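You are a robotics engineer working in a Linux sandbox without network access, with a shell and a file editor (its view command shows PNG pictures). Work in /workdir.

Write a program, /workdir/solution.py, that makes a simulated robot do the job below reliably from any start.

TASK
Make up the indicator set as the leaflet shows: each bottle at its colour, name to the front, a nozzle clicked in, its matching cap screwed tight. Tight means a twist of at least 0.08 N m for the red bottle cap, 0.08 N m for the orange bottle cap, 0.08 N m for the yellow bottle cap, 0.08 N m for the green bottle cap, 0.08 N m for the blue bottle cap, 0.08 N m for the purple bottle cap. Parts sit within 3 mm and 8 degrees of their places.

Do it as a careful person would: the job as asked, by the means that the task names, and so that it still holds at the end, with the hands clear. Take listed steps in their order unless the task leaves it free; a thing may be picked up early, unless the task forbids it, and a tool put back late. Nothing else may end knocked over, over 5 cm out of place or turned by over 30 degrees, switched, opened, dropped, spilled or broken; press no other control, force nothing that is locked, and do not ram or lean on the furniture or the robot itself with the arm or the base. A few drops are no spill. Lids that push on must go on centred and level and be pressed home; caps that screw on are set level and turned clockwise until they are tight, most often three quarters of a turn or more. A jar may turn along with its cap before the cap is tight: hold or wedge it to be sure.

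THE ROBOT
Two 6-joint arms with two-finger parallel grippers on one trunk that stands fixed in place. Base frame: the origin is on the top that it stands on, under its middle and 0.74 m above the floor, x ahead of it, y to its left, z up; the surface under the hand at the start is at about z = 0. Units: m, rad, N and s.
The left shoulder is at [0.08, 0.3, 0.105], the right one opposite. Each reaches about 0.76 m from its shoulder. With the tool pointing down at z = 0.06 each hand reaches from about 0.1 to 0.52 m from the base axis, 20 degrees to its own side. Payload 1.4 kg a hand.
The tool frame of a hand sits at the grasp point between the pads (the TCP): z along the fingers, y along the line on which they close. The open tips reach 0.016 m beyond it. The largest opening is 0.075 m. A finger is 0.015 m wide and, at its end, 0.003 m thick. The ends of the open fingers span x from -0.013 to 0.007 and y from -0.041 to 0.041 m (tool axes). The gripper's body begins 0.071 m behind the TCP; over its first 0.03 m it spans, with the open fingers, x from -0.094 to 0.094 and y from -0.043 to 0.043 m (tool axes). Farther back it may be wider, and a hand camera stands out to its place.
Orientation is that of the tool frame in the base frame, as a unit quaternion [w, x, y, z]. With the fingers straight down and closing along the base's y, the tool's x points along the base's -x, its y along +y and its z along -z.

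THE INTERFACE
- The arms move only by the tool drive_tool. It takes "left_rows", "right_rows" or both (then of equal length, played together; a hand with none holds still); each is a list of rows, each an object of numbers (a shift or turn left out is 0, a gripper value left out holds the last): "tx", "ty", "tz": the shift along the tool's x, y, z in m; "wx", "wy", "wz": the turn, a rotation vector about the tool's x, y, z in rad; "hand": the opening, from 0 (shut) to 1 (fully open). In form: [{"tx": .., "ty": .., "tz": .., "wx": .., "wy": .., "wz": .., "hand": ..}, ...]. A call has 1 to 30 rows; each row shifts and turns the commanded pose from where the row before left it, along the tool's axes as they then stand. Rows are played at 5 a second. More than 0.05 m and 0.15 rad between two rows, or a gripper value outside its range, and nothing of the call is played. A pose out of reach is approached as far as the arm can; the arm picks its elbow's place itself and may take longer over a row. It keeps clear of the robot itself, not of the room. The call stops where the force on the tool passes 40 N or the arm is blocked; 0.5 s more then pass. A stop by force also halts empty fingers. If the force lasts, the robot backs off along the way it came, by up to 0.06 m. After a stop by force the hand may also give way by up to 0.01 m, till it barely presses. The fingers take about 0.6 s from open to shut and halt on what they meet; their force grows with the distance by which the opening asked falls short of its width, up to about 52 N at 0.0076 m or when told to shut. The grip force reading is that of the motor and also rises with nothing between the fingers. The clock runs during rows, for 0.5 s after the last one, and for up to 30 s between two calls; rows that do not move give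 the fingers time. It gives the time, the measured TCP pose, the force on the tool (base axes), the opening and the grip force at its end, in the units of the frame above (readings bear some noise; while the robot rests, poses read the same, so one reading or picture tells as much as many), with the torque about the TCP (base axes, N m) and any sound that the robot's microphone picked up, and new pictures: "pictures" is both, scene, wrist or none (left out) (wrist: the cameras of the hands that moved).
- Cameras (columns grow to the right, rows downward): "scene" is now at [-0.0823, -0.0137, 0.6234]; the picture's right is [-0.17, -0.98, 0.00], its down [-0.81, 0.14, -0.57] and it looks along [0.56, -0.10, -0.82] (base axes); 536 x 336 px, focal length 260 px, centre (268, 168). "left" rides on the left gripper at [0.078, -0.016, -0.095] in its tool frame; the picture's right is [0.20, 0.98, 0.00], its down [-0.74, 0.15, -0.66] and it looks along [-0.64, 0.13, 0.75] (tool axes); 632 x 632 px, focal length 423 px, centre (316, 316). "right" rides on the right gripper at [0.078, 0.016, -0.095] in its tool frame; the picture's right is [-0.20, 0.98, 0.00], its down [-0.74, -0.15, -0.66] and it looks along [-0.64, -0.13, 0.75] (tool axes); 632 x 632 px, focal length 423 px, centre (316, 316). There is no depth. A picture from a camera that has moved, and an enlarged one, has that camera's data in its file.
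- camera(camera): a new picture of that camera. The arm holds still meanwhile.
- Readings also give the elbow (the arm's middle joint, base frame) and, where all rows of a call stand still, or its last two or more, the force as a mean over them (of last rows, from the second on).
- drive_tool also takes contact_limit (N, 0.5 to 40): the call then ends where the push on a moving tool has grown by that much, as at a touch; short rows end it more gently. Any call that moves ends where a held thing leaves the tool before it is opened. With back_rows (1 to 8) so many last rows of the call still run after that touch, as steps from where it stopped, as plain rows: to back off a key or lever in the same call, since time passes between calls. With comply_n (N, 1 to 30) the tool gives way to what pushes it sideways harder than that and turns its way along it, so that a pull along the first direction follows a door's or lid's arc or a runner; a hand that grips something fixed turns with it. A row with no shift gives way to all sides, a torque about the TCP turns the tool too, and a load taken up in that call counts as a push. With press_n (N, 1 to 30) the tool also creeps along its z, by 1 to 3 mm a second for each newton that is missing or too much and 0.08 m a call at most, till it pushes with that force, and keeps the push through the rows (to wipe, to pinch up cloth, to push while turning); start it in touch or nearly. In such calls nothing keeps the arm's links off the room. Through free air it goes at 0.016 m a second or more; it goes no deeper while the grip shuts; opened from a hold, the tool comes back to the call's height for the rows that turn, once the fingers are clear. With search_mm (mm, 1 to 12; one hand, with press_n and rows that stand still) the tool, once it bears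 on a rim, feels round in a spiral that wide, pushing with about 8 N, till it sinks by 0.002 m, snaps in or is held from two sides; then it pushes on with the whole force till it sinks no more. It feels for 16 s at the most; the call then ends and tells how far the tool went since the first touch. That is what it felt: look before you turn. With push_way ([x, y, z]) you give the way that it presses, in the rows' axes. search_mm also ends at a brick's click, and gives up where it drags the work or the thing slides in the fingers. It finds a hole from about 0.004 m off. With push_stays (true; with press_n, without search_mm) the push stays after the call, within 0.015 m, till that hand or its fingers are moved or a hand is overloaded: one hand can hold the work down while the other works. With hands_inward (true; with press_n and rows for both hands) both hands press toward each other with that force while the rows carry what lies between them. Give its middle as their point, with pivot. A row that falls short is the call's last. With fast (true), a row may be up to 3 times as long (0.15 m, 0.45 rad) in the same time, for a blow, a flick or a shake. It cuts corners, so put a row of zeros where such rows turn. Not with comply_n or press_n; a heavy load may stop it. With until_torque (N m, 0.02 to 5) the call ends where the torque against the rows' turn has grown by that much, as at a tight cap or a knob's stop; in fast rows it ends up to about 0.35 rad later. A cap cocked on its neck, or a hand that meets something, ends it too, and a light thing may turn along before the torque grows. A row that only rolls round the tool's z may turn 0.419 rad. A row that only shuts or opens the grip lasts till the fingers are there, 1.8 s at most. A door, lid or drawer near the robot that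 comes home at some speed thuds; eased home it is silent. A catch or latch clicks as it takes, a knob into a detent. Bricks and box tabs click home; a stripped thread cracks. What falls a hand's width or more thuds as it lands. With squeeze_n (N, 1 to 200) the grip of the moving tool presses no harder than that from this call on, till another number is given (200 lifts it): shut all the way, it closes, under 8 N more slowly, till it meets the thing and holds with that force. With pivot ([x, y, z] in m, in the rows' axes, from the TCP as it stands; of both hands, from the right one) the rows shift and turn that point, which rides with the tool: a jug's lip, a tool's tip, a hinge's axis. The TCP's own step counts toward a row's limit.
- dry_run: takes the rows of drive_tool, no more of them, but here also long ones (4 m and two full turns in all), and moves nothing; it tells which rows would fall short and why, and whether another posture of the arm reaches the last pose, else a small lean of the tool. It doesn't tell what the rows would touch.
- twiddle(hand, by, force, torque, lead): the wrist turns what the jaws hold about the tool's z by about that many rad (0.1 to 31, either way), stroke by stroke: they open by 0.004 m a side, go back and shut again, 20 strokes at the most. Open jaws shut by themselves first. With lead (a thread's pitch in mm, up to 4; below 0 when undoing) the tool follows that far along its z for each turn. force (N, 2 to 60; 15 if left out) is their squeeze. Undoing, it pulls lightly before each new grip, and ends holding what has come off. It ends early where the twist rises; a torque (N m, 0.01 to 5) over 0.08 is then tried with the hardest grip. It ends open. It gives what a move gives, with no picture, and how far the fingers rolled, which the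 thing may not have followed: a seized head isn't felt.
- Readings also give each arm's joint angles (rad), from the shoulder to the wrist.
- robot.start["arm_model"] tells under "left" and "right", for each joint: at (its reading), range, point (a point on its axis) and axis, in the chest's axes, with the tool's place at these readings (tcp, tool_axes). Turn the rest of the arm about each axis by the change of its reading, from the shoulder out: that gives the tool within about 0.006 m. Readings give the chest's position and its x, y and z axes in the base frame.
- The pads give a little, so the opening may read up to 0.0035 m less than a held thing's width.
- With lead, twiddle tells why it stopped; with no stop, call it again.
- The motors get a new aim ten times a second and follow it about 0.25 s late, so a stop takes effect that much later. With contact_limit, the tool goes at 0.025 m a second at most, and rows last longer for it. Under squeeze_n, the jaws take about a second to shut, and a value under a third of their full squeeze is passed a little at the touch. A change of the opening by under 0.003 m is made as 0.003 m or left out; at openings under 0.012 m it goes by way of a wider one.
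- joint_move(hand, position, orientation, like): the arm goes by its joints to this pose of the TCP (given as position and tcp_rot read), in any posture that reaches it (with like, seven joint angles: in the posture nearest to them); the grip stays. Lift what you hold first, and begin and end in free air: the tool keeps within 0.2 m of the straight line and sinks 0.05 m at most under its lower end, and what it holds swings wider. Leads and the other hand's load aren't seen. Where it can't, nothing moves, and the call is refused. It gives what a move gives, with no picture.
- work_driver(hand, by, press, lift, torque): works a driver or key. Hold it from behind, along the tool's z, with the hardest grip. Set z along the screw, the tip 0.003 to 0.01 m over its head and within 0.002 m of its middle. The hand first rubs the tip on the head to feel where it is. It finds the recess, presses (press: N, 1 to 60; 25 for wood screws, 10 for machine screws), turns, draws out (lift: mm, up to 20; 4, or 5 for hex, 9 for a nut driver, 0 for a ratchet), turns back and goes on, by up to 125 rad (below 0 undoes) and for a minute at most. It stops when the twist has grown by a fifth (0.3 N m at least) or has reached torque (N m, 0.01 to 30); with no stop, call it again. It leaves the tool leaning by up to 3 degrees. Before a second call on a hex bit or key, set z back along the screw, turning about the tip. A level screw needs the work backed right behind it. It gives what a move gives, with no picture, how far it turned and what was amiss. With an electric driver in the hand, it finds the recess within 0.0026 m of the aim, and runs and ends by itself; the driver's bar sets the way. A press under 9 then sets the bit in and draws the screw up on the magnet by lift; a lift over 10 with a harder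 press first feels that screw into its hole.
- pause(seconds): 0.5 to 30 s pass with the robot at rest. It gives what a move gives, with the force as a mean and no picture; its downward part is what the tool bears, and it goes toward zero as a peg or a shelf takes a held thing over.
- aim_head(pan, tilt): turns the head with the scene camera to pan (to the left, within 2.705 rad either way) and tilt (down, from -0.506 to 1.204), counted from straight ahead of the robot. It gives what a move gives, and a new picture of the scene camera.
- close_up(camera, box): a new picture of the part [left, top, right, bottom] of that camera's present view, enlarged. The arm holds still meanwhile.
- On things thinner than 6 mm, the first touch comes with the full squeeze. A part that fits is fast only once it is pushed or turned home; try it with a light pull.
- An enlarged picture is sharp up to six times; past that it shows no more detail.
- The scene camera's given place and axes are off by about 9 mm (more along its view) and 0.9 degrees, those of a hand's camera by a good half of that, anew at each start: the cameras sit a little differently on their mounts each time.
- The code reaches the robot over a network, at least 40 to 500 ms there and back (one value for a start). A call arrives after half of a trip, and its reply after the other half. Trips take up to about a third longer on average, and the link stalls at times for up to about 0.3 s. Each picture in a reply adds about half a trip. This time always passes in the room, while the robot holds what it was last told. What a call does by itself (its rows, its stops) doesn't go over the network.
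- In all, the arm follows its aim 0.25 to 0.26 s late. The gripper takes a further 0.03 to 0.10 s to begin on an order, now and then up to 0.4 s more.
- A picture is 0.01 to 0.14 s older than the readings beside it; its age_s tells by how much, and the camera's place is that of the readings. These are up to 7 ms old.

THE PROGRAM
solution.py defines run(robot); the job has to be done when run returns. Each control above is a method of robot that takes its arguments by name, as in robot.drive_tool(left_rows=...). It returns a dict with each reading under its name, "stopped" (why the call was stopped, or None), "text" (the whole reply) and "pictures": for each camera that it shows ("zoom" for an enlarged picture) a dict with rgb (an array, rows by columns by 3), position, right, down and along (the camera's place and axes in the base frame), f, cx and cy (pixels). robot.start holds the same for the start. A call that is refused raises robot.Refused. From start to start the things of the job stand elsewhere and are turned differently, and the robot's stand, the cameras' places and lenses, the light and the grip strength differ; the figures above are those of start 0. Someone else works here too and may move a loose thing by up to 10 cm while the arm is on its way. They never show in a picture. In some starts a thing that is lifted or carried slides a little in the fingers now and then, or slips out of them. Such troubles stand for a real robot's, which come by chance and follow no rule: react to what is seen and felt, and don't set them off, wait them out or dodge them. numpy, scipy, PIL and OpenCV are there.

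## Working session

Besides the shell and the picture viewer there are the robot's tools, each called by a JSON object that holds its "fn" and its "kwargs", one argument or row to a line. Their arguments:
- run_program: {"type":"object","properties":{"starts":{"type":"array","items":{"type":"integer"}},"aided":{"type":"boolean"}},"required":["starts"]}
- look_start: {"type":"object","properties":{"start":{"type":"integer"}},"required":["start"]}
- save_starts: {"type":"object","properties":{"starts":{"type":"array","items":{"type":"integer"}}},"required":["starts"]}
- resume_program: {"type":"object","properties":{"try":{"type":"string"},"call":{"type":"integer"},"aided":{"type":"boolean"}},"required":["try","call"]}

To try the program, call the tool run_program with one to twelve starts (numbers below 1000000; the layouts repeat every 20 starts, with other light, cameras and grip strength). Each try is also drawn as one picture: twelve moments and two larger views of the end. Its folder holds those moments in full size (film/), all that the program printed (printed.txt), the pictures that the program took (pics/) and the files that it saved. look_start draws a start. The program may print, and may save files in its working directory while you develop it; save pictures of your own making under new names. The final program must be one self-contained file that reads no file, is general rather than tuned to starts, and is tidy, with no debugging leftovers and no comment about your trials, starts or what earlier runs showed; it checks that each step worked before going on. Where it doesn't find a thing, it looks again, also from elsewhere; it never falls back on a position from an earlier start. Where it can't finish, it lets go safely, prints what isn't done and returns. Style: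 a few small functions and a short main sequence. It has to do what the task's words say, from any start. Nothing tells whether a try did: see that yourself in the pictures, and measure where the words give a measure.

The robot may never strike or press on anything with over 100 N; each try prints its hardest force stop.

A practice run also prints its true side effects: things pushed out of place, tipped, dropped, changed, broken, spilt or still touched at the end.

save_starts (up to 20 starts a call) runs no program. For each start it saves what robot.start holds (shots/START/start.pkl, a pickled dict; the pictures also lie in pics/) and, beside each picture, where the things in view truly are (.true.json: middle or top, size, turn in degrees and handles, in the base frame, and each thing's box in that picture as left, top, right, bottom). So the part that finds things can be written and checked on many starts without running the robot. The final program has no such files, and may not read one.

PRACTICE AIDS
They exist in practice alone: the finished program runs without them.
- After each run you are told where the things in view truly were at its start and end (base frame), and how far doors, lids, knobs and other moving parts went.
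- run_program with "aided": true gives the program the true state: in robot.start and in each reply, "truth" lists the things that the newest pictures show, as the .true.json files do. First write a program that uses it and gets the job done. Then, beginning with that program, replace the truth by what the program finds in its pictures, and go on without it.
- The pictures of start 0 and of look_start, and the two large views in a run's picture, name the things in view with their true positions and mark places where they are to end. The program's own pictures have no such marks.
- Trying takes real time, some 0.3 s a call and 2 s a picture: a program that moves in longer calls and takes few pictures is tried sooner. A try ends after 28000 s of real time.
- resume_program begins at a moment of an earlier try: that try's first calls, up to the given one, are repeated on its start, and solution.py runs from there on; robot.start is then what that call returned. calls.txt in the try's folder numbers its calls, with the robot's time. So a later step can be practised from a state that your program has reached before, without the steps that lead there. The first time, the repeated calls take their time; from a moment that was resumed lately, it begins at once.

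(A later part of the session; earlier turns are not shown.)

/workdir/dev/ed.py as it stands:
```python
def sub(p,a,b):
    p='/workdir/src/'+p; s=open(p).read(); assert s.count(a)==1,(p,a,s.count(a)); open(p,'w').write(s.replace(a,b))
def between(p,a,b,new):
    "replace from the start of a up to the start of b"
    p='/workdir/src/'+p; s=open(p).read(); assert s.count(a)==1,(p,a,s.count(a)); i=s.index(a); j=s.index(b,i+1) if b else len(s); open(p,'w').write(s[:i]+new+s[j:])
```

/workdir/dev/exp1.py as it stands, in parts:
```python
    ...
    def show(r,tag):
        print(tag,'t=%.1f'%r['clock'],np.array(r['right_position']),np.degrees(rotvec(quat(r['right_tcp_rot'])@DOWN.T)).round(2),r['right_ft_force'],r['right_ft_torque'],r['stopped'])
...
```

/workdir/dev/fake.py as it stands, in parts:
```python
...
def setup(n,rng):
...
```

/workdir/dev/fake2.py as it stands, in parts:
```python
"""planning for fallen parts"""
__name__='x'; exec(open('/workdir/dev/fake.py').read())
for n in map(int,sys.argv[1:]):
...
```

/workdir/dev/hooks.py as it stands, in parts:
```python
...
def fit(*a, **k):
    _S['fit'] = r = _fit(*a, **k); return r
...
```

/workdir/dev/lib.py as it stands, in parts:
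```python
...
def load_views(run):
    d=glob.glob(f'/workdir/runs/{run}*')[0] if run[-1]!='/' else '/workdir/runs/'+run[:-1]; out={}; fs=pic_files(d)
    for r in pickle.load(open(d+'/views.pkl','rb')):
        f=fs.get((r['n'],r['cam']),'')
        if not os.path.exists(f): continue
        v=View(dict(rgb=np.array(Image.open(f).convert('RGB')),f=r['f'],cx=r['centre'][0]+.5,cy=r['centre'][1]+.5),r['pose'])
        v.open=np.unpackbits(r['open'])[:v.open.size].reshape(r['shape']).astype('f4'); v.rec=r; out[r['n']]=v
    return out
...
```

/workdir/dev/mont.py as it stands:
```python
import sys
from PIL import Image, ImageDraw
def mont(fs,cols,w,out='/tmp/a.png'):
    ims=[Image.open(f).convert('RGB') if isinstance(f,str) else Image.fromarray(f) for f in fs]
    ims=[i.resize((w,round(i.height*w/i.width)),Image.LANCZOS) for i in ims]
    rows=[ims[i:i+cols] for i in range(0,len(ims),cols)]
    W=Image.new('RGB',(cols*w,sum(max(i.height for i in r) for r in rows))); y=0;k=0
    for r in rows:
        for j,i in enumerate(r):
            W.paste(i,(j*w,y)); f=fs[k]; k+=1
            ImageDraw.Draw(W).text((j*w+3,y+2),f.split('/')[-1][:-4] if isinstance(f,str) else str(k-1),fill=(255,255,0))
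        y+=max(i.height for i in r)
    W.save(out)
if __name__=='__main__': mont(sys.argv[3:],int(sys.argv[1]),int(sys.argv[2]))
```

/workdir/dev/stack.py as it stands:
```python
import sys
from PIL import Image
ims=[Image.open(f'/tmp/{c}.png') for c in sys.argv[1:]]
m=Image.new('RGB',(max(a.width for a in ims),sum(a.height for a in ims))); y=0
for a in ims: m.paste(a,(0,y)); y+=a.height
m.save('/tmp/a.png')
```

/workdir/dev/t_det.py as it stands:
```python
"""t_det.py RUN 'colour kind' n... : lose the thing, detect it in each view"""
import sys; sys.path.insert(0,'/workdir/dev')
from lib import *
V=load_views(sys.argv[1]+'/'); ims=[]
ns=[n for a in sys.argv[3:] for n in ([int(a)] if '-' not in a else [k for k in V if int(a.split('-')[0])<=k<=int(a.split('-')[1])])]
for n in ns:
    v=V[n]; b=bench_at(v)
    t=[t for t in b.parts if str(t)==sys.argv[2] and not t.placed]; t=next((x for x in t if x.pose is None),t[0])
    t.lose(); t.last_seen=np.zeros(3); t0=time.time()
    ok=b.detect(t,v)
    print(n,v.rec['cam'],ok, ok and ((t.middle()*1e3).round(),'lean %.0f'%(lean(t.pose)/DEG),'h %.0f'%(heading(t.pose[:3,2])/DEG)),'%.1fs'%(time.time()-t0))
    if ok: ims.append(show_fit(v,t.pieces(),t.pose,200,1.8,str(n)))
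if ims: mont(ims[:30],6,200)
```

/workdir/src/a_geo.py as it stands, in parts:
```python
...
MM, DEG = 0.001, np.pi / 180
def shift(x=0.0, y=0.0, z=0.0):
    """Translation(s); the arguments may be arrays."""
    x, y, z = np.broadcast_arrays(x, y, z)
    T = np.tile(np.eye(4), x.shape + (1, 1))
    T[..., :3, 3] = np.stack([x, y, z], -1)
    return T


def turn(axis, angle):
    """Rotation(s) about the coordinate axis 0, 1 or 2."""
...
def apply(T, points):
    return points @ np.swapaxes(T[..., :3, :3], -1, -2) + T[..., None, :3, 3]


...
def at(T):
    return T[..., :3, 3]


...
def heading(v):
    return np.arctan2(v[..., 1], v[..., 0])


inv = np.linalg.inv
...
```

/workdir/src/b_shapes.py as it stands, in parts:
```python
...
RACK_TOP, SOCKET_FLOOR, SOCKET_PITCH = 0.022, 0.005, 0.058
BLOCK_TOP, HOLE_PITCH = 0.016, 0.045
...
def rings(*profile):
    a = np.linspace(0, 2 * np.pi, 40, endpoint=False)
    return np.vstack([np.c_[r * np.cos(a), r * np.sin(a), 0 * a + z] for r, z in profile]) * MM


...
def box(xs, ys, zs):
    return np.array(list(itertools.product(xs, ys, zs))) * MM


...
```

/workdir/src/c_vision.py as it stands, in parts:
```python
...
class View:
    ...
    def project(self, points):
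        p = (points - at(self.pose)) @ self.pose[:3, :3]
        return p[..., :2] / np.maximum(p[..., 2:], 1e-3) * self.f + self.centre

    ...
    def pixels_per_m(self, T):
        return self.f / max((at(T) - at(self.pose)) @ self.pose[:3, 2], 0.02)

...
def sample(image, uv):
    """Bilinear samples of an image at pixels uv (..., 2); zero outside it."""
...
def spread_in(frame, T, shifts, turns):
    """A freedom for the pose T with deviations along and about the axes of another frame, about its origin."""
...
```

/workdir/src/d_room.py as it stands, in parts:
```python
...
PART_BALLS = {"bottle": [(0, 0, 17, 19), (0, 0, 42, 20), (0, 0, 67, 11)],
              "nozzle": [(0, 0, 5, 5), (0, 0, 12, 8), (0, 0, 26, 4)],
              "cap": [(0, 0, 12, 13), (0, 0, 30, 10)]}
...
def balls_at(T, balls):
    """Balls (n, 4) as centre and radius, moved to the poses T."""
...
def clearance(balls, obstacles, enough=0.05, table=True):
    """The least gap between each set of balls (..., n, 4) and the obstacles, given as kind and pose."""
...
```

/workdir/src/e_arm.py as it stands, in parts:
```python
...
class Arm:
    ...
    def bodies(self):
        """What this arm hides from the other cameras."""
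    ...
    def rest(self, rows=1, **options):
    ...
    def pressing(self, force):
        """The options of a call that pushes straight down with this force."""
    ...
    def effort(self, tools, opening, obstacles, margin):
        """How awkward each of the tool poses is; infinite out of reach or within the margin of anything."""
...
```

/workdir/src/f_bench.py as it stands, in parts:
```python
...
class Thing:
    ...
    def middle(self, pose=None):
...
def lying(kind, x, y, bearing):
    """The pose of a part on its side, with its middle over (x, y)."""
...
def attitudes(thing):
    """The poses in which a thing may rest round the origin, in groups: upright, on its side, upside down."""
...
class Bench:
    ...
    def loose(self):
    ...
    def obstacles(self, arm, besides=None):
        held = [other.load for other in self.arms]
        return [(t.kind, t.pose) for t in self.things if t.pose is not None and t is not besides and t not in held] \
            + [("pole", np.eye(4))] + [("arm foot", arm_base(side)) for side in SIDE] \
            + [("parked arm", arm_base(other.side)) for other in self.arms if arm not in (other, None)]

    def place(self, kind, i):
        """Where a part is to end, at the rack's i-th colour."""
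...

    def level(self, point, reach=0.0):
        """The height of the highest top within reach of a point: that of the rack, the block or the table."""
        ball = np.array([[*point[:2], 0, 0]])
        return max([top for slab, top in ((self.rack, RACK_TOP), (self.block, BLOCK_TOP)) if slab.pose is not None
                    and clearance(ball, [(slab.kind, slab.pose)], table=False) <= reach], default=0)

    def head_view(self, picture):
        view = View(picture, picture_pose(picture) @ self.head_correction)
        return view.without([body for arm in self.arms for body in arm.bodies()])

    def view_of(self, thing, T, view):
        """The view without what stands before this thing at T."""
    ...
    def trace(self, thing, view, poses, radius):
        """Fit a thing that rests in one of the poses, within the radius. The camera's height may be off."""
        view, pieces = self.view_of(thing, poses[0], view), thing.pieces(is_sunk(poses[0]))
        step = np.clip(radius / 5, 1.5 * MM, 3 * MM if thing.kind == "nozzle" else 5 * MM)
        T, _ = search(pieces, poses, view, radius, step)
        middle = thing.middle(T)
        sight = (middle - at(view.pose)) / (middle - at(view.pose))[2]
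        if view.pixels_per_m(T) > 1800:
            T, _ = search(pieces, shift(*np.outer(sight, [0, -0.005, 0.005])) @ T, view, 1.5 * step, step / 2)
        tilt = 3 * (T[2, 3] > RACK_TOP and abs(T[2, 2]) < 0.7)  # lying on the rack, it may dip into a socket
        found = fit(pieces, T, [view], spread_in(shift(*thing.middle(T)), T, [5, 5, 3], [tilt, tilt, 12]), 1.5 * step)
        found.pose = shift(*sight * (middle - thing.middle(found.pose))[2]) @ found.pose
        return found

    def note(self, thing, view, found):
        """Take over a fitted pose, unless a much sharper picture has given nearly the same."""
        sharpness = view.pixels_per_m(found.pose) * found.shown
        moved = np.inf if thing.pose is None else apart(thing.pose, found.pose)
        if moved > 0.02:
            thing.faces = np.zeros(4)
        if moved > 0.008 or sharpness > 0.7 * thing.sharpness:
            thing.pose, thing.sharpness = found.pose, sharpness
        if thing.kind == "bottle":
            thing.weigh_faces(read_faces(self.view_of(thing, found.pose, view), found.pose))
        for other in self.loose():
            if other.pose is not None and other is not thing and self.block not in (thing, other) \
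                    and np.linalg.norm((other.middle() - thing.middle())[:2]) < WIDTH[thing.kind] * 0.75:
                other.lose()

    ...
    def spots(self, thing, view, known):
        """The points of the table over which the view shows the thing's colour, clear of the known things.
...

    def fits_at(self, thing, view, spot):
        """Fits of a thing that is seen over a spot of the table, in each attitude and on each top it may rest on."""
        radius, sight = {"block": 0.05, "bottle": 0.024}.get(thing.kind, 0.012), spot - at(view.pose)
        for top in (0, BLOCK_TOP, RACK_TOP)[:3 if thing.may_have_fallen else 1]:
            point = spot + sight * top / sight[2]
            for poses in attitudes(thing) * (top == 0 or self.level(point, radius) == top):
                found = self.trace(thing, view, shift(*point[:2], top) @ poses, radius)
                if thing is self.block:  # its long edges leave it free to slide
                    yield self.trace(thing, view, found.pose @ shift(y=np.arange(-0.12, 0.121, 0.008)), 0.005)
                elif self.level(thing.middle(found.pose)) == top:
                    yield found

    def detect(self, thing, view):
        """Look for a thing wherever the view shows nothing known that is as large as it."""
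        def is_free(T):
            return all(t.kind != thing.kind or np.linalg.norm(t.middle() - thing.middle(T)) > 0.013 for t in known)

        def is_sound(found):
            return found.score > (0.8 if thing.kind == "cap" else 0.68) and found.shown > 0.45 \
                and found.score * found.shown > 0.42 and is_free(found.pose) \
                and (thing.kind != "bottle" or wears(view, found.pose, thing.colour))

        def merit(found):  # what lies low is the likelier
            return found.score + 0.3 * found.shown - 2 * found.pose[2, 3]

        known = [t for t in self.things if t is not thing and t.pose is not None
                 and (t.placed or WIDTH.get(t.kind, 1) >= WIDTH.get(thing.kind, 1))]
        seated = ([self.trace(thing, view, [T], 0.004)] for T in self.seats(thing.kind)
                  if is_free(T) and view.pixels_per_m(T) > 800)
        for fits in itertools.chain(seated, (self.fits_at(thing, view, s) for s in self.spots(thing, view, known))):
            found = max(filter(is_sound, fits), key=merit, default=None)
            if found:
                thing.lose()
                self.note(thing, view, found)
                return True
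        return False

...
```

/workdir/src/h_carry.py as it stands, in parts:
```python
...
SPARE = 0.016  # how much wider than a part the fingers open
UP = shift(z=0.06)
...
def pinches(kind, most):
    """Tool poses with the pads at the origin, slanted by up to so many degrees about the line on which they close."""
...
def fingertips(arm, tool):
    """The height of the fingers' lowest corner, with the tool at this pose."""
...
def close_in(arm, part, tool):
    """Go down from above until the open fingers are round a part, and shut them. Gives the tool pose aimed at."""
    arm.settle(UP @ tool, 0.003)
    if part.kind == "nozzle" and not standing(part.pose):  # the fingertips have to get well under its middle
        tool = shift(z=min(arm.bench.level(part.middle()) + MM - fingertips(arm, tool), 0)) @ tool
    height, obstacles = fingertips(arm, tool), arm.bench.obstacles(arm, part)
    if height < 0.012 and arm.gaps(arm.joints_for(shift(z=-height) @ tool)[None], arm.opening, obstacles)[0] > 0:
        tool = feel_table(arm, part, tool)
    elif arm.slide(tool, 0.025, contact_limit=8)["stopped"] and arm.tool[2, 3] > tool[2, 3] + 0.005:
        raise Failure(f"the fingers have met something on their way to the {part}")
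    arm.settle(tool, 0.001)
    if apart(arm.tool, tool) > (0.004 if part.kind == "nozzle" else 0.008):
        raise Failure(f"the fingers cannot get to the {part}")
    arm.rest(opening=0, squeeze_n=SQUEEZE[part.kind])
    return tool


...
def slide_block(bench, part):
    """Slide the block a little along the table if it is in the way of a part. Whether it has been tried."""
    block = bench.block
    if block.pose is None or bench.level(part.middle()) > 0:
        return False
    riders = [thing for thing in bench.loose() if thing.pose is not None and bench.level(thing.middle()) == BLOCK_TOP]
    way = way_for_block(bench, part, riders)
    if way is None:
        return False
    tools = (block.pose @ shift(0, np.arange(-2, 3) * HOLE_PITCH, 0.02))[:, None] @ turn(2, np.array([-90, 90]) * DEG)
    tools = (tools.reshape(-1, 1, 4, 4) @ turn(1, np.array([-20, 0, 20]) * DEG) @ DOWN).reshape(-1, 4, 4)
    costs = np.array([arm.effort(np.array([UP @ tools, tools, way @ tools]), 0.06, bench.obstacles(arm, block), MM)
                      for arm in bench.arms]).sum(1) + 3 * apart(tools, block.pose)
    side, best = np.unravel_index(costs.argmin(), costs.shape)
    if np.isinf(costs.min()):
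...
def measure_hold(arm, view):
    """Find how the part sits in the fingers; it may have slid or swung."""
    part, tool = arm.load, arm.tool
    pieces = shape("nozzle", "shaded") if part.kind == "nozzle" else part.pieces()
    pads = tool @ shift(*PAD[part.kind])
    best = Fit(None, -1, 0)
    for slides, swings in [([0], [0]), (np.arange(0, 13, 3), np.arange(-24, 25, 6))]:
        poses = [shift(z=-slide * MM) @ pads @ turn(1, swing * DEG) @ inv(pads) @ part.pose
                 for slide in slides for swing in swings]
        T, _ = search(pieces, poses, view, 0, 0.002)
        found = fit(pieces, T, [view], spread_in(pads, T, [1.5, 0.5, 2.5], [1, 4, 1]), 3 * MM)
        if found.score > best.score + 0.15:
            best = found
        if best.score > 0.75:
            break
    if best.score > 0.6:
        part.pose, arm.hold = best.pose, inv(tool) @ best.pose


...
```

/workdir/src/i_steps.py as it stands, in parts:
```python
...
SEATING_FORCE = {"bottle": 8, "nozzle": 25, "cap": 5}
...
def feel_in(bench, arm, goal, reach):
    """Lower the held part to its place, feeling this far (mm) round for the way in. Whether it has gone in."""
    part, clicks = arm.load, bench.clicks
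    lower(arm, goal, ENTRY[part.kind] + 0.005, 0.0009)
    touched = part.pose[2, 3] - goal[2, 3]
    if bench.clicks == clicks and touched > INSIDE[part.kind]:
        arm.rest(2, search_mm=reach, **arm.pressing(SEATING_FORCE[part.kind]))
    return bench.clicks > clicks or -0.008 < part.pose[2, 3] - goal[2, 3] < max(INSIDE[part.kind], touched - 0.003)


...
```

```bash
cd /workdir && cat > /tmp/t7.py <<'E'
import pickle,sys,numpy as np
for r in sys.argv[1:]:
    st,rs=pickle.load(open(f'/workdir/runs/{r}/replies.pkl','rb'))
    def state(rep):
        T=rep.get('truth',[]); bs=[t for t in T if 'dropper bottle' in t['name']]; out=[]
        for t in T:
            if 'dropper nozzle' in t['name'] and 0.0905<t['centre'][2]<0.106 and bs:
                b=min(bs,key=lambda b:np.linalg.norm(np.subtract(b['centre'],t['centre'])))
                d=(np.subtract(t['centre'],b['centre'])*1e3).round().astype(int); out.append(f"d{d[0]},{d[1]} z{t['centre'][2]*1e3:.0f} t{t['tilt']} bt{b['tilt']}")
        return out
    for i,(n,c,a,rep) in enumerate(rs):
        if a.get('press_n') in (25,30):
            w=next(v for k,v in rep.items() if 'went' in k)
            print(r[-7:],n,state(rs[i-2][3]),state(rs[i-1][3]),'->',rep.get('heard'),state(rep),np.round(np.array(w)*1e3,1),round(rep['clock']-rs[i-1][3]['clock'],1))
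E
python3 /tmp/t7.py 027_start12 027_start9 028_start13 028_start6
```

```text
start12 427 ['d-2,1 z100 t1 bt0'] ['d1,0 z95 t1 bt0'] -> snap [] [-1.5  1.7 -5.3] 6.1
start12 464 ['d0,-1 z100 t2 bt0'] ['d0,0 z95 t2 bt0'] -> snap [] [-0.8 -0.5 -5.9] 6.2
start12 483 ['d-2,0 z101 t0 bt0'] ['d-3,-1 z97 t0 bt0'] -> None ['d-2,-1 z96 t1 bt0'] [ 0.6 -0.1 -0.1] 17.4
start12 503 ['d-2,-1 z100 t2 bt0'] ['d-3,-1 z97 t2 bt0'] -> None ['d-2,-1 z96 t2 bt0'] [ 0.3 -0.1 -0.2] 17.4
start12 511 ['d0,0 z101 t2 bt0'] ['d0,0 z95 t2 bt1'] -> snap [] [-1.2 -0.3 -5.5] 6.3
start12 533 ['d0,1 z99 t2 bt0'] ['d0,0 z95 t2 bt0'] -> snap [] [-0.9 -0.7 -6. ] 4.9
start12 599 ['d1,0 z100 t2 bt0'] ['d0,0 z95 t2 bt0'] -> snap [] [-0.7  0.9 -6.2] 6.4
_start9 366 ['d-1,-2 z102 t1 bt0'] ['d0,-2 z96 t2 bt0'] -> None ['d0,-2 z96 t6 bt1'] [ 0.5  1.  -0.5] 17.8
_start9 398 ['d-1,0 z101 t2 bt0'] ['d0,0 z95 t1 bt1'] -> snap [] [-0.7 -0.9 -6.3] 5.9
_start9 418 ['d0,0 z100 t0 bt0'] ['d0,0 z95 t0 bt0'] -> snap [] [-0.7 -0.7 -6.1] 5.7
_start9 492 ['d-1,0 z102 t1 bt0'] ['d0,0 z95 t1 bt0'] -> snap [] [-0.7  0.5 -5.8] 6.8
_start9 563 ['d-1,1 z99 t1 bt0'] ['d1,0 z95 t1 bt0'] -> snap [] [-1.2 -0.6 -6.2] 5.6
_start9 1401 [] [] -> snap [] [-1.  -1.2 -6.3] 12.9
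start13 406 ['d-1,1 z100 t2 bt0'] ['d0,0 z95 t1 bt0'] -> snap [] [-1.3  0.9 -5.9] 6.5
start13 444 ['d-1,0 z101 t1 bt0'] ['d0,0 z95 t1 bt1'] -> snap [] [-0.8 -2.1 -5.7] 17.1
start13 473 [] [] -> snap [] [-1.2 -1.6 -5.8] 13.8
start13 540 ['d0,0 z99 t2 bt0'] ['d1,0 z95 t2 bt0'] -> snap [] [-2.1  2.  -6. ] 6.5
start13 558 ['d-1,0 z101 t1 bt0'] ['d0,0 z95 t1 bt1'] -> snap [] [-1.4 -0.7 -6. ] 5.5
_start6 397 ['d-2,0 z100 t1 bt0'] ['d0,0 z95 t1 bt1'] -> snap [] [-1.8  2.5 -5.7] 16.8
_start6 673 ['d0,1 z99 t1 bt0'] ['d0,1 z95 t1 bt0'] -> snap [] [-1.8 -1.1 -6.2] 6.2
_start6 803 [] ['d-2,3 z97 t1 bt0'] -> None ['d-2,3 z97 t2 bt0'] [ 0.1 -0.2 -0.2] 17.8
_start6 815 ['d0,4 z96 t1 bt0'] ['d0,4 z97 t1 bt0'] -> None ['d-1,4 z97 t5 bt2'] [-2.4  0.9 -0.1] 17.7
_start6 827 ['d2,5 z97 t1 bt0'] ['d1,4 z97 t1 bt0'] -> None ['d0,7 z97 t5 bt5'] [-2.7  4.8  0.1] 17.8
_start6 887 ['d-2,-1 z99 t2 bt0'] ['d0,-1 z96 t1 bt0'] -> snap [] [-1.1  1.3 -6.1] 6.6
_start6 905 [] ['d-4,4 z97 t1 bt0'] -> None ['d-4,4 z97 t3 bt0'] [ 0.6 -0.3  0.2] 17.8
_start6 912 [] ['d-2,4 z97 t0 bt0'] -> None ['d-3,5 z97 t4 bt0'] [-1.   0.5  0.4] 17.7
_start6 919 [] ['d-3,5 z97 t0 bt0'] -> None ['d-4,5 z97 t2 bt1'] [-1.6 -1.2  0.3] 17.6
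_start6 955 ['d1,1 z99 t1 bt0'] ['d0,0 z95 t1 bt1'] -> snap [] [-1.9 -2.4 -6.1] 5.8
_start6 1332 ['d0,0 z100 t1 bt0'] ['d1,0 z95 t2 bt2'] -> None ['d2,-1 z94 t5 bt5'] [ 0.8 -1.6 -2. ] 18.0
_start6 1339 ['d0,-1 z100 t1 bt0'] ['d2,-1 z96 t1 bt2'] -> None ['d0,-1 z93 t6 bt2'] [-3.8 -1.4 -2.4] 18.0
_start6 1346 ['d1,-1 z100 t0 bt0'] ['d1,-1 z96 t1 bt2'] -> None ['d3,-1 z94 t4 bt6'] [ 2.4 -2.  -1.7] 17.8
```

```bash
cd /workdir && cat > /tmp/t8.py <<'E'
__name__='x'; exec(open('/workdir/dev/fake.py').read())
fk,b=setup(13,np.random.default_rng(0))
for k,q in enumerate(b.bottles): q.pose,q.placed=b.place('bottle',k),True
for k,q in enumerate(b.nozzles): q.pose,q.placed=b.place('nozzle',k),True
for c in b.caps: c.pose=None
def can(part,obst=None):
    corners=np.vstack(part.bodies()); out=[]
    for arm in b.arms:
        best=np.inf
        for frame in shift(*part.middle())@turn(2,np.arange(0,360,15)*DEG):
            across=apply(inv(frame),corners)[:,1]; heights=np.array([0,max(corners[:,2].max()-0.007-part.middle()[2],0)])
            opening=np.ptp(across)+SPARE/2; ob=[o for o in b.obstacles(arm,part) if o[0]!=obst]
            tools=((frame@shift(0,across.min()+np.ptp(across)/2,heights))[:,None]@pinches(part.kind,60)).reshape(-1,4,4)
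            best=min(best,arm.effort(np.array([tools,UP@tools]),opening,ob,MM).sum(0).min())
        out.append(np.isfinite(best))
    return ' LR'[1 if out[0] else 0] if not out[1] else 'B' if out[0] else 'R'
p=b.caps[0]
for obst in (None,'parked arm'):
  print(obst)
  for x in np.arange(0.22,-0.01,-0.02):
    row=''
    for y in np.arange(0.1,-0.52,-0.02):
        p.pose=lying('cap',x,y,100*DEG)
        g=clearance(balls_at(p.pose,np.array(PART_BALLS['cap'])*MM)[None],b.obstacles(None,p),table=False)[0]
        row+='#' if g<-0.008 else can(p,obst).replace(' ','.')
    print('%4.0f'%(x*1e3),row,flush=True)
E
time python3 /tmp/t8.py
```

```text
None
 220 BBBBBBBBBBBRRRRRRRRRRRRRRRRRRRR
 200 BBBBBBBBBBBBBBBBRRRRRRRRRRRRRRR
 180 BBBBBBBBBBBBBBBBRRRRRRRRRRRRRRR
 160 BBBBBBBBBBBBBBBBRRRRRRRRRRRRRRR
 140 BBBBBBBBBBBBBBBBRRRRRRRRRRRRRRR
 120 BBBBBBBBBBBBBBBRRR.....RRRRRRRR
 100 BBBBBBBBBBBBBB#############RRRR
  80 BBBBBBBBBBBBBB#############RRRR
  60 BBBL...RBBBBBB#############RRRR
  40 BB.#####.BBBBR#############RRRR
  20 B.#######.BBBR#############RRRR
   0 B.#######.BBBRR...........RRRRR
parked arm
 220 BBBBBBBBBBBBBBRRRRRBBBBRRRRRRRR
 200 BBBBBBBBBBBBBBBBBBBBBBBRRRRRRRR
 180 BBBBBBBBBBBBBBBBBBBBBBBRRRRRRRR
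 160 BBBBBBBBBBBBBBBBBBBBBBBRRRRRRRR
 140 BBBBBBBBBBBBBBBBBBBBRRRRRRRRRRR
 120 BBBBBBBBBBBBBBBBRR.....RRRRRRRR
 100 BBBBBBBBBBBBBB#############RRRR
  80 BBBBBBBBBBBBBB#############RRRR
  60 BBBL...RBBBBBB#############RRRR
  40 BB.#####.BBBBR#############RRRR
  20 B.#######.BBBR#############RRRR
   0 B.#######.BBBRR...........RRRRR
real	2m2.034s
user	2m1.978s
sys	0m0.100s
```

View /workdir/start0/pics/000_scene.png

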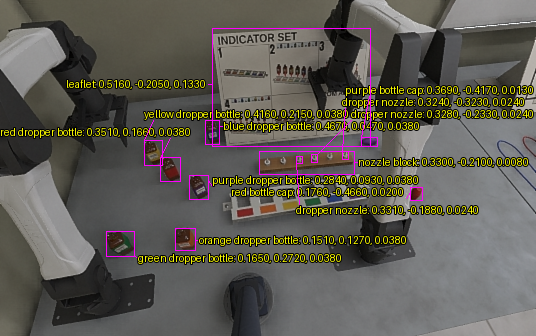

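```bash
cd /workdir && cat > /tmp/t9.py <<'E'
import sys; sys.path.insert(0,'/workdir/dev')
from lib import *
V=load_views('027_start12/'); p=np.array([0.02,-0.02,0.03]); c=[]
for n,v in V.items():
    if sample(v.open,v.project(p[None]))[0]>0.99: c.append((-v.pixels_per_m(shift(*p)),n))
ims=[]
for _,n in sorted(c)[:6]:
    v=V[n]; im=np.ascontiguousarray((255*(v.rgb/255.)**0.5).astype('u1'))
    for r,z,col in ((58,0,(0,255,255)),(58,10,(0,255,0)),(40,30,(255,0,0)),(40,100,(255,0,255))):
        for q in np.clip(v.project(rings((r,z))),-999,999): cv2.circle(im,tuple(q.astype(int)),2,col,-1)
    cv2.putText(im,str(n),(5,40),0,1.1,(255,255,0),2); ims.append(im)
mont(ims,3,430)
E
python3 /tmp/t9.py
```

```text
(no output)
```

View /tmp/a.png

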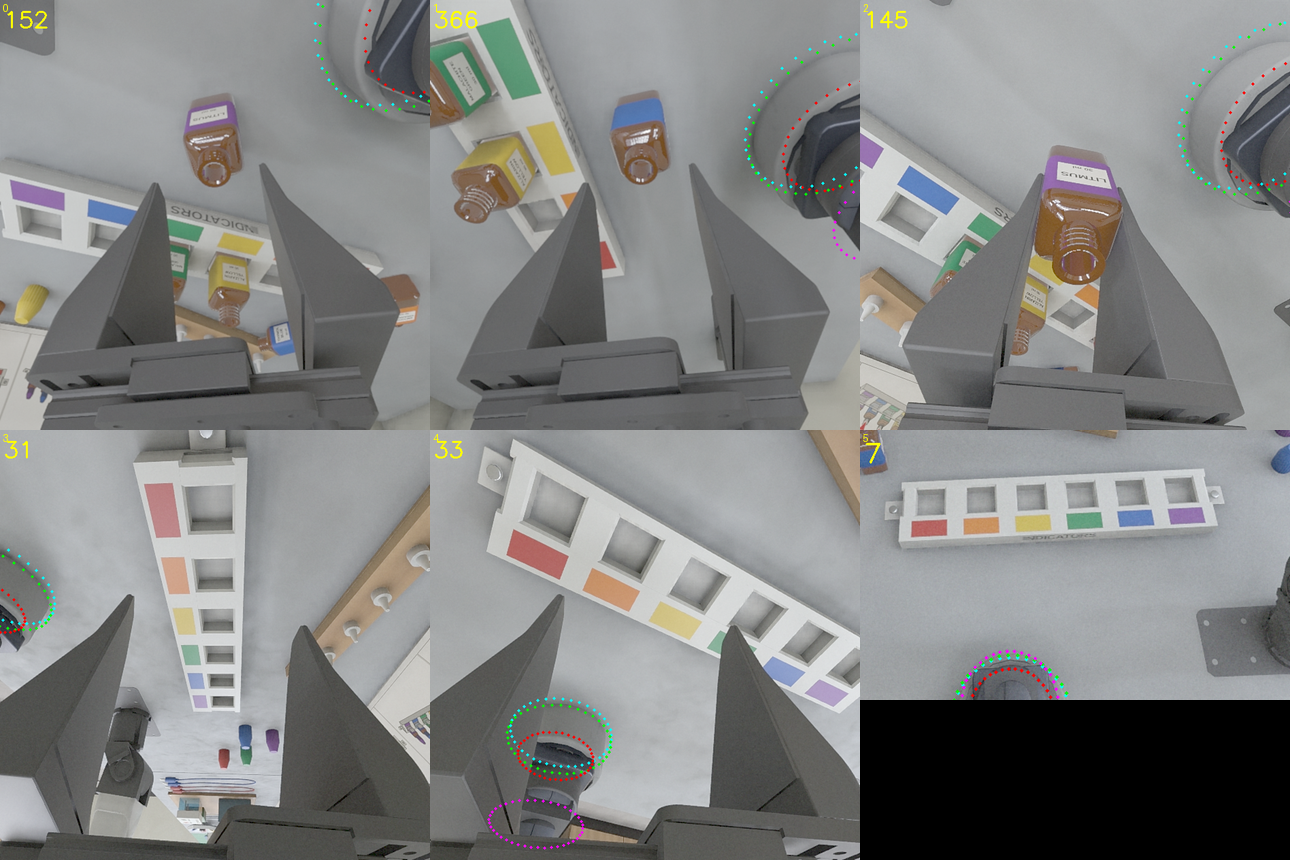

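```bash
cd /workdir && cat > /tmp/e4.py <<'E'
exec(open('/workdir/dev/ed.py').read())
between('f_bench.py','        tilt = 3 * (T[2, 3]','    def note(self','''        frame = shift(*thing.middle(T)) @ turn(2, heading(T[:3, 2]))
        found = fit(pieces, T, [view], spread_in(frame, T, [5, 5, 3], [0, 0, 12]), 1.5 * step)
        if thing.may_have_fallen and thing.kind != "nozzle" and abs(T[2, 2]) < 0.7 and found.score < 0.85:
            propped = fit(pieces, found.pose, [view], spread_in(frame, found.pose, [5, 5, 5], [0, 15, 12]), 8 * MM)
            found = propped if propped.score > found.score + 0.12 else found
        found.pose = shift(*sight * (middle - thing.middle(found.pose))[2]) @ found.pose
        return found

''')
between('f_bench.py','    def fits_at(self','    def detect(self','''    def fits_at(self, thing, view, spot):
        """Fits of a part that is seen over a spot of the table, in each attitude and on each top it may rest on."""
        radius, sight = 0.024 if thing.kind == "bottle" else 0.012, spot - at(view.pose)
        for top in (0, BLOCK_TOP, RACK_TOP)[:3 if thing.may_have_fallen else 1]:
            point = spot + sight * top / sight[2]
            for poses in attitudes(thing) * (top in self.tops(point, radius + 0.008)):
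                found = self.trace(thing, view, shift(*point[:2], top) @ poses, radius)
                under, near = (self.tops(thing.middle(found.pose), reach) for reach in (0, 0.008))
                if thing.kind == "nozzle" and thing.may_have_fallen and RACK_TOP in near and found.score < 0.88:
                    continue  # the rack is white, too
                if top in near and top >= max(under):
                    yield found

    def block_fits_at(self, view, spot):
        """The fit of the block that is seen over a spot. Its long edges leave it free to slide: an end has to show."""
        found = self.trace(self.block, view, shift(*spot[:2]) @ attitudes(self.block)[0], 0.05)
        found = self.trace(self.block, view, found.pose @ shift(y=np.arange(-0.12, 0.121, 0.008)), 0.005)
        ends = view.project(apply(found.pose, box([-10, 0, 10], [-140, 140], [16])))
        return [found] * bool(sample(self.view_of(self.block, found.pose, view).open, ends).sum() > 1.5)

''')
between('f_bench.py','    def level(self','    def head_view(self','''    def tops(self, point, reach=0.0):
        """The heights of the tops within reach of a point: the table's, the block's, the rack's."""
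        ball = np.array([[*point[:2], 0, 0]])
        return [0] + [top for slab, top in ((self.block, BLOCK_TOP), (self.rack, RACK_TOP)) if slab.pose is not None
                      and clearance(ball, [(slab.kind, slab.pose)], table=False) <= reach]

''')
sub('f_bench.py','''        for fits in itertools.chain(seated, (self.fits_at(thing, view, s) for s in self.spots(thing, view, known))):
''','''        loose = (self.block_fits_at(view, spot) if thing is self.block else self.fits_at(thing, view, spot)
                 for spot in self.spots(thing, view, known))
        for fits in itertools.chain(seated, loose):
''')
sub('h_carry.py','min(arm.bench.level(part.middle()) + MM - fingertips(arm, tool), 0)','min(part.middle()[2] - 0.0065 - fingertips(arm, tool), 0)')
sub('h_carry.py','''    if block.pose is None or bench.level(part.middle()) > 0:
        return False
    riders = [thing for thing in bench.loose() if thing.pose is not None and bench.level(thing.middle()) == BLOCK_TOP]
''','''    riders = [thing for thing in bench.loose() if thing.pose is not None and BLOCK_TOP in bench.tops(thing.middle())]
    if block.pose is None or part in riders or np.vstack(part.bodies())[:, 2].min() > 0.004:
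        return False
''')
sub('h_carry.py','np.arange(0, 13, 3), np.arange(-24, 25, 6)','np.arange(-9, 13, 3), np.arange(-24, 25, 6)')
sub('i_steps.py','''        arm.rest(2, search_mm=reach, **arm.pressing(SEATING_FORCE[part.kind]))
''','''        found = arm.rest(2, search_mm=reach, **arm.pressing(SEATING_FORCE[part.kind]))["stopped"]
        if part.kind == "nozzle" and not found:  # it may be in the neck all the same, with the bottle swaying along
            arm.rest(15, **arm.pressing(SEATING_FORCE["nozzle"]))
''')
E
python3 /tmp/e4.py; grep -n "level(" src/*.py; python3 dev/t_det.py 028_start13 'blue bottle' 146-340 | grep -v False; cp /tmp/a.png /tmp/b.png;  python3 dev/t_det.py 028_start6 'orange cap' 1160-1350 | grep -v False; python3 dev/stack.py b a
```

```text
src/c_vision.py:24:    def on_level(self, uv, z):
src/f_bench.py:81:    points = view.on_level(centres[1:], min(HEIGHT.get(thing.kind, 0.03) / 2, 0.035))
1335 right True (array([322., -81.,  28.]), 'lean 90', 'h 89') 0.5s
1342 right True (array([322., -81.,  28.]), 'lean 90', 'h 91') 0.5s
```

View /tmp/a.png

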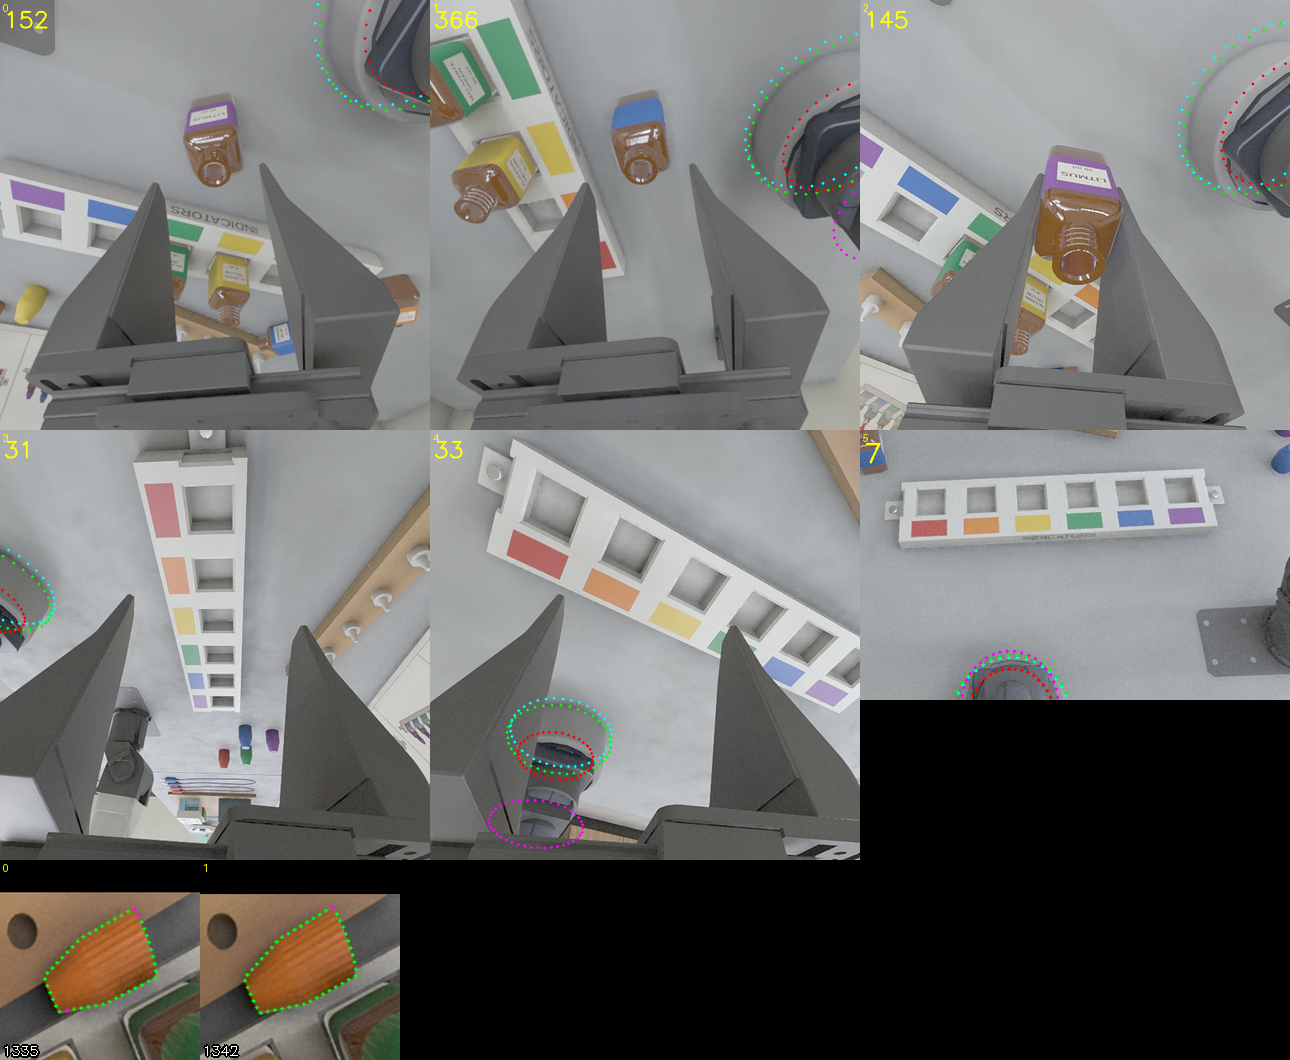

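```bash
cd /workdir && wc -l src/*.py && cat dev/build.sh && cat src/a_geo.py src/b_shapes.py
```

```text
  127 src/a_geo.py
   76 src/b_shapes.py
  257 src/c_vision.py
   62 src/d_room.py
  255 src/e_arm.py
  326 src/f_bench.py
  138 src/g_look.py
  364 src/h_carry.py
  216 src/i_steps.py
   13 src/z_main.py
 1834 total
#!/bin/sh
# build.sh [experiment file]
cd /workdir; cat src/*.py dev/hooks.py $1 > solution.py; python3 -m py_compile solution.py && wc -l solution.py
"""Make up the indicator set: bottles into the rack, nozzles into the bottles, caps screwed on.

Poses are 4x4 matrices in the base frame. A part's frame has its origin under its middle and z along
its axis; a bottle's name faces its -x. The parts' outlines are fitted to the camera pictures, the arms
are calibrated on the rack, and every grip and every fitting is checked before the next step.
"""
import copy
import itertools
from contextlib import suppress
from dataclasses import dataclass, field

import cv2
import numpy as np
from scipy.optimize import least_squares, linear_sum_assignment
from scipy.spatial.transform import Rotation

# ---------------------------------------------------------------- geometry

X, Y, Z = np.eye(3)
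MM, DEG = 0.001, np.pi / 180


def shift(x=0.0, y=0.0, z=0.0):
    """Translation(s); the arguments may be arrays."""
    x, y, z = np.broadcast_arrays(x, y, z)
    T = np.tile(np.eye(4), x.shape + (1, 1))
    T[..., :3, 3] = np.stack([x, y, z], -1)
    return T


def turn(axis, angle):
    """Rotation(s) about the coordinate axis 0, 1 or 2."""
    T = np.tile(np.eye(4), np.shape(angle) + (1, 1))
    i, j = (axis + 1) % 3, (axis + 2) % 3
    T[..., i, i] = T[..., j, j] = np.cos(angle)
    T[..., j, i], T[..., i, j] = np.sin(angle), -np.sin(angle)
    return T


def twist(d):
    """The pose of a shift d[:3] with a rotation vector d[3:]."""
    T = shift(*d[:3])
    T[:3, :3] = cv2.Rodrigues(np.array(d[3:6], float))[0]
    return T


def untwist(T):
    return np.concatenate([T[..., :3, 3], Rotation.from_matrix(T[..., :3, :3]).as_rotvec()], -1)


def apply(T, points):
    return points @ np.swapaxes(T[..., :3, :3], -1, -2) + T[..., None, :3, 3]


def unit(v):
    return v / (np.linalg.norm(v, axis=-1, keepdims=True) + 1e-12)


def ramp(value, low, high):
    return np.clip((value - low) / (high - low), 0, 1)


def at(T):
    return T[..., :3, 3]


def apart(A, B):
    return np.linalg.norm(at(A) - at(B), axis=-1)


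def lean(T):
    return np.arccos(np.clip(T[..., 2, 2], -1, 1))


def heading(v):
    return np.arctan2(v[..., 1], v[..., 0])


inv = np.linalg.inv
DOWN = turn(1, np.pi)

# ---------------------------------------------------------------- arm kinematics

SIDE = {"left": 1, "right": -1}
UPPER_ARM, FOREARM, FOREARM_BEND, WRIST = 0.264, 0.2522, 0.2404, 0.074
SHOULDER, HAND = shift(0.02, 0, 0.105), shift(0.044, 0, 0.1663)
JOINT_LOW = np.array([-1.9, -1.2, 0.3, -1.535, -1.3, -2.059])
JOINT_HIGH = np.array([1.9, 1.9, 3.0, 1.535, 1.3, 2.059])


def arm_base(side):
    return shift(0.06, 0.3 * SIDE[side])


def arm_frames(side, q):
    """Frames of shoulder, elbow, wrist, hand and TCP for joint angles q (..., 6)."""
    shoulder = arm_base(side) @ turn(2, q[..., 0]) @ SHOULDER @ turn(1, q[..., 1])
    elbow = shoulder @ shift(z=UPPER_ARM) @ turn(1, q[..., 2] - FOREARM_BEND)
    wrist = elbow @ shift(z=FOREARM) @ turn(1, q[..., 3] + FOREARM_BEND)
    hand = wrist @ shift(z=WRIST) @ turn(0, q[..., 4]) @ turn(2, q[..., 5])
    return shoulder, elbow, wrist, hand, hand @ HAND


def forward(side, q):
    return arm_frames(side, q)[-1]


def inverse(side, T):
    """Joint angles for TCP poses; NaN out of reach."""
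    hand = inv(arm_base(side)) @ T @ inv(HAND)
    yaw = heading(at(hand))
    hand = inv(SHOULDER) @ turn(2, -yaw) @ hand
    pitch = np.arctan2(hand[..., 0, 2], hand[..., 2, 2]) % (2 * np.pi)
    swing = -np.arcsin(np.clip(hand[..., 1, 2], -1, 1))
    roll = heading((turn(0, -swing) @ turn(1, -pitch) @ hand)[..., :3, 0])
    r, z = hand[..., 0, 3] - WRIST * np.sin(pitch), hand[..., 2, 3] - WRIST * np.cos(pitch)
    cosine = (r * r + z * z - UPPER_ARM ** 2 - FOREARM ** 2) / (2 * UPPER_ARM * FOREARM)
    bend = np.arccos(np.where(abs(cosine) < 1, cosine, np.nan))
    upper = np.arctan2(r, z) - np.arctan2(FOREARM * np.sin(bend), UPPER_ARM + FOREARM * cosine)
    elbow = bend + FOREARM_BEND
    return np.stack([yaw, upper, elbow, pitch - upper - elbow, swing, roll], -1)


def joint_room(q):
    """The angle left to the nearest joint limit."""
    return np.nan_to_num(np.minimum(q - JOINT_LOW, JOINT_HIGH - q).min(-1), nan=-1)


# ---------------------------------------------------------------- the things' shapes

COLOURS = ["red", "orange", "yellow", "green", "blue", "purple"]
HUES = {"red": (1, 9), "orange": (21, 8), "yellow": (46, 10), "green": (142, 28), "blue": (221, 16),
        "purple": (277, 22), "amber": (20, 12), "wood": (30, 8)}  # hue and its spread, degrees
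RACK_TOP, SOCKET_FLOOR, SOCKET_PITCH = 0.022, 0.005, 0.058
BLOCK_TOP, HOLE_PITCH = 0.016, 0.045
BOTTLE_TOP, STEM = 0.076, 0.008
WIDTH = {"bottle": 0.032, "nozzle": 0.015, "cap": 0.025}
HEIGHT = {"bottle": BOTTLE_TOP, "nozzle": 0.031, "cap": 0.040}
SEAT = {"bottle": 0, "nozzle": BOTTLE_TOP - STEM, "cap": 0.064}  # a part's height in the set, over the socket's floor
RESTING = {"bottle": 0, "nozzle": 0.005, "cap": 0.007}  # how much higher it sits while it is loose
LEAFLET_LEAN = turn(1, 26 * DEG)


@dataclass
class Piece:
    """A convex piece of a thing, told from its surroundings by one feature of the picture."""
    corners: np.ndarray
    feature: str
    normal: np.ndarray = None  # a flat piece shows only from this side
    weight: float = 1.0
    rim: str = None  # the feature to go by where the piece's edge is that of the whole thing


def rings(*profile):
    a = np.linspace(0, 2 * np.pi, 40, endpoint=False)
    return np.vstack([np.c_[r * np.cos(a), r * np.sin(a), 0 * a + z] for r, z in profile]) * MM


def squares(*profile):
    """Squares with rounded corners, from (half width, corner radius, height) in mm."""
    a = np.repeat(np.arange(4), 5) * np.pi / 2
    b = a + np.tile(np.linspace(0, np.pi / 2, 5), 4)
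    corner = np.sqrt(2) * np.c_[np.cos(a + np.pi / 4), np.sin(a + np.pi / 4)]
    return np.vstack([np.c_[corner * (h - r) + r * np.c_[np.cos(b), np.sin(b)], 0 * a + z]
                      for h, r, z in profile]) * MM


def box(xs, ys, zs):
    return np.array(list(itertools.product(xs, ys, zs))) * MM


def shape(kind, colour=None):
    if kind == "bottle":
        rim = colour + "|amber"
        return [Piece(squares((15.5, 5, 0), (15.5, 5, 17.3)), "amber", None, 0.4, rim),
                Piece(squares((16, 5, 17.3), (16, 5, 52)), "vivid " + colour, None, 1, rim),
                Piece(squares((15.8, 5, 52), (15.6, 5, 54.7), (8, 8, 63)), "amber", None, 0.4, rim),
                Piece(rings((8.8, 63), (8.8, 76)), "amber", None, 0.9, rim)]
    if kind == "cap":
        return [Piece(rings((12.6, 0), (12.6, 21.7), (7.1, 40)), "vivid " + colour)]
    if kind == "nozzle":
        return [Piece(rings(*profile), colour or "light")
                for profile in ([(5.4, 0), (5.7, 8)], [(7.6, 8), (7.6, 16.5)], [(4.6, 16.5), (1.5, 31)])]
    if kind == "block":
        return [Piece(box([-20, 20], [-135, 135], [0, 16]), "wood")]
    if kind == "leaflet":
        return [Piece(box([0], [-210, 210], [0, 297]), "paper", -X)]
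    top = [RACK_TOP / MM]
    tags = [Piece(box([-44, -24], (2.5 - i) * SOCKET_PITCH / MM + np.array([-20, 20]), top), c, Z)
            for i, c in enumerate(COLOURS)]
    return tags + [Piece(box([-48, 26], [-178, 178], top), "light", Z, 0.5)]


FINGER_EDGE = np.array([[-39.8, 0, -30], [-17.2, 0, 2.8], [-5.4, 0, 16], [5.2, 0, 16], [6.2, 2.4, 15.9],
                        [7.4, 6.6, -12.8], [8.5, 16.7, -40]]) * MM


def finger_pieces(opening):
    """Both fingers in the tool frame, each as its tip and its root."""
    tip = np.vstack([FINGER_EDGE[1:6], np.array([[-27.9, 0, -12.8], [7.4, 0, -12.8]]) * MM])
    root = np.vstack([tip[-3:], np.array([[-63.9, 0, -65], [9.5, 26, -65], [9.5, 0, -65]]) * MM])
    return [Piece((part + Y * opening / 2) * [1, s, 1], "dark") for s in (1, -1) for part in (tip, root)]
```

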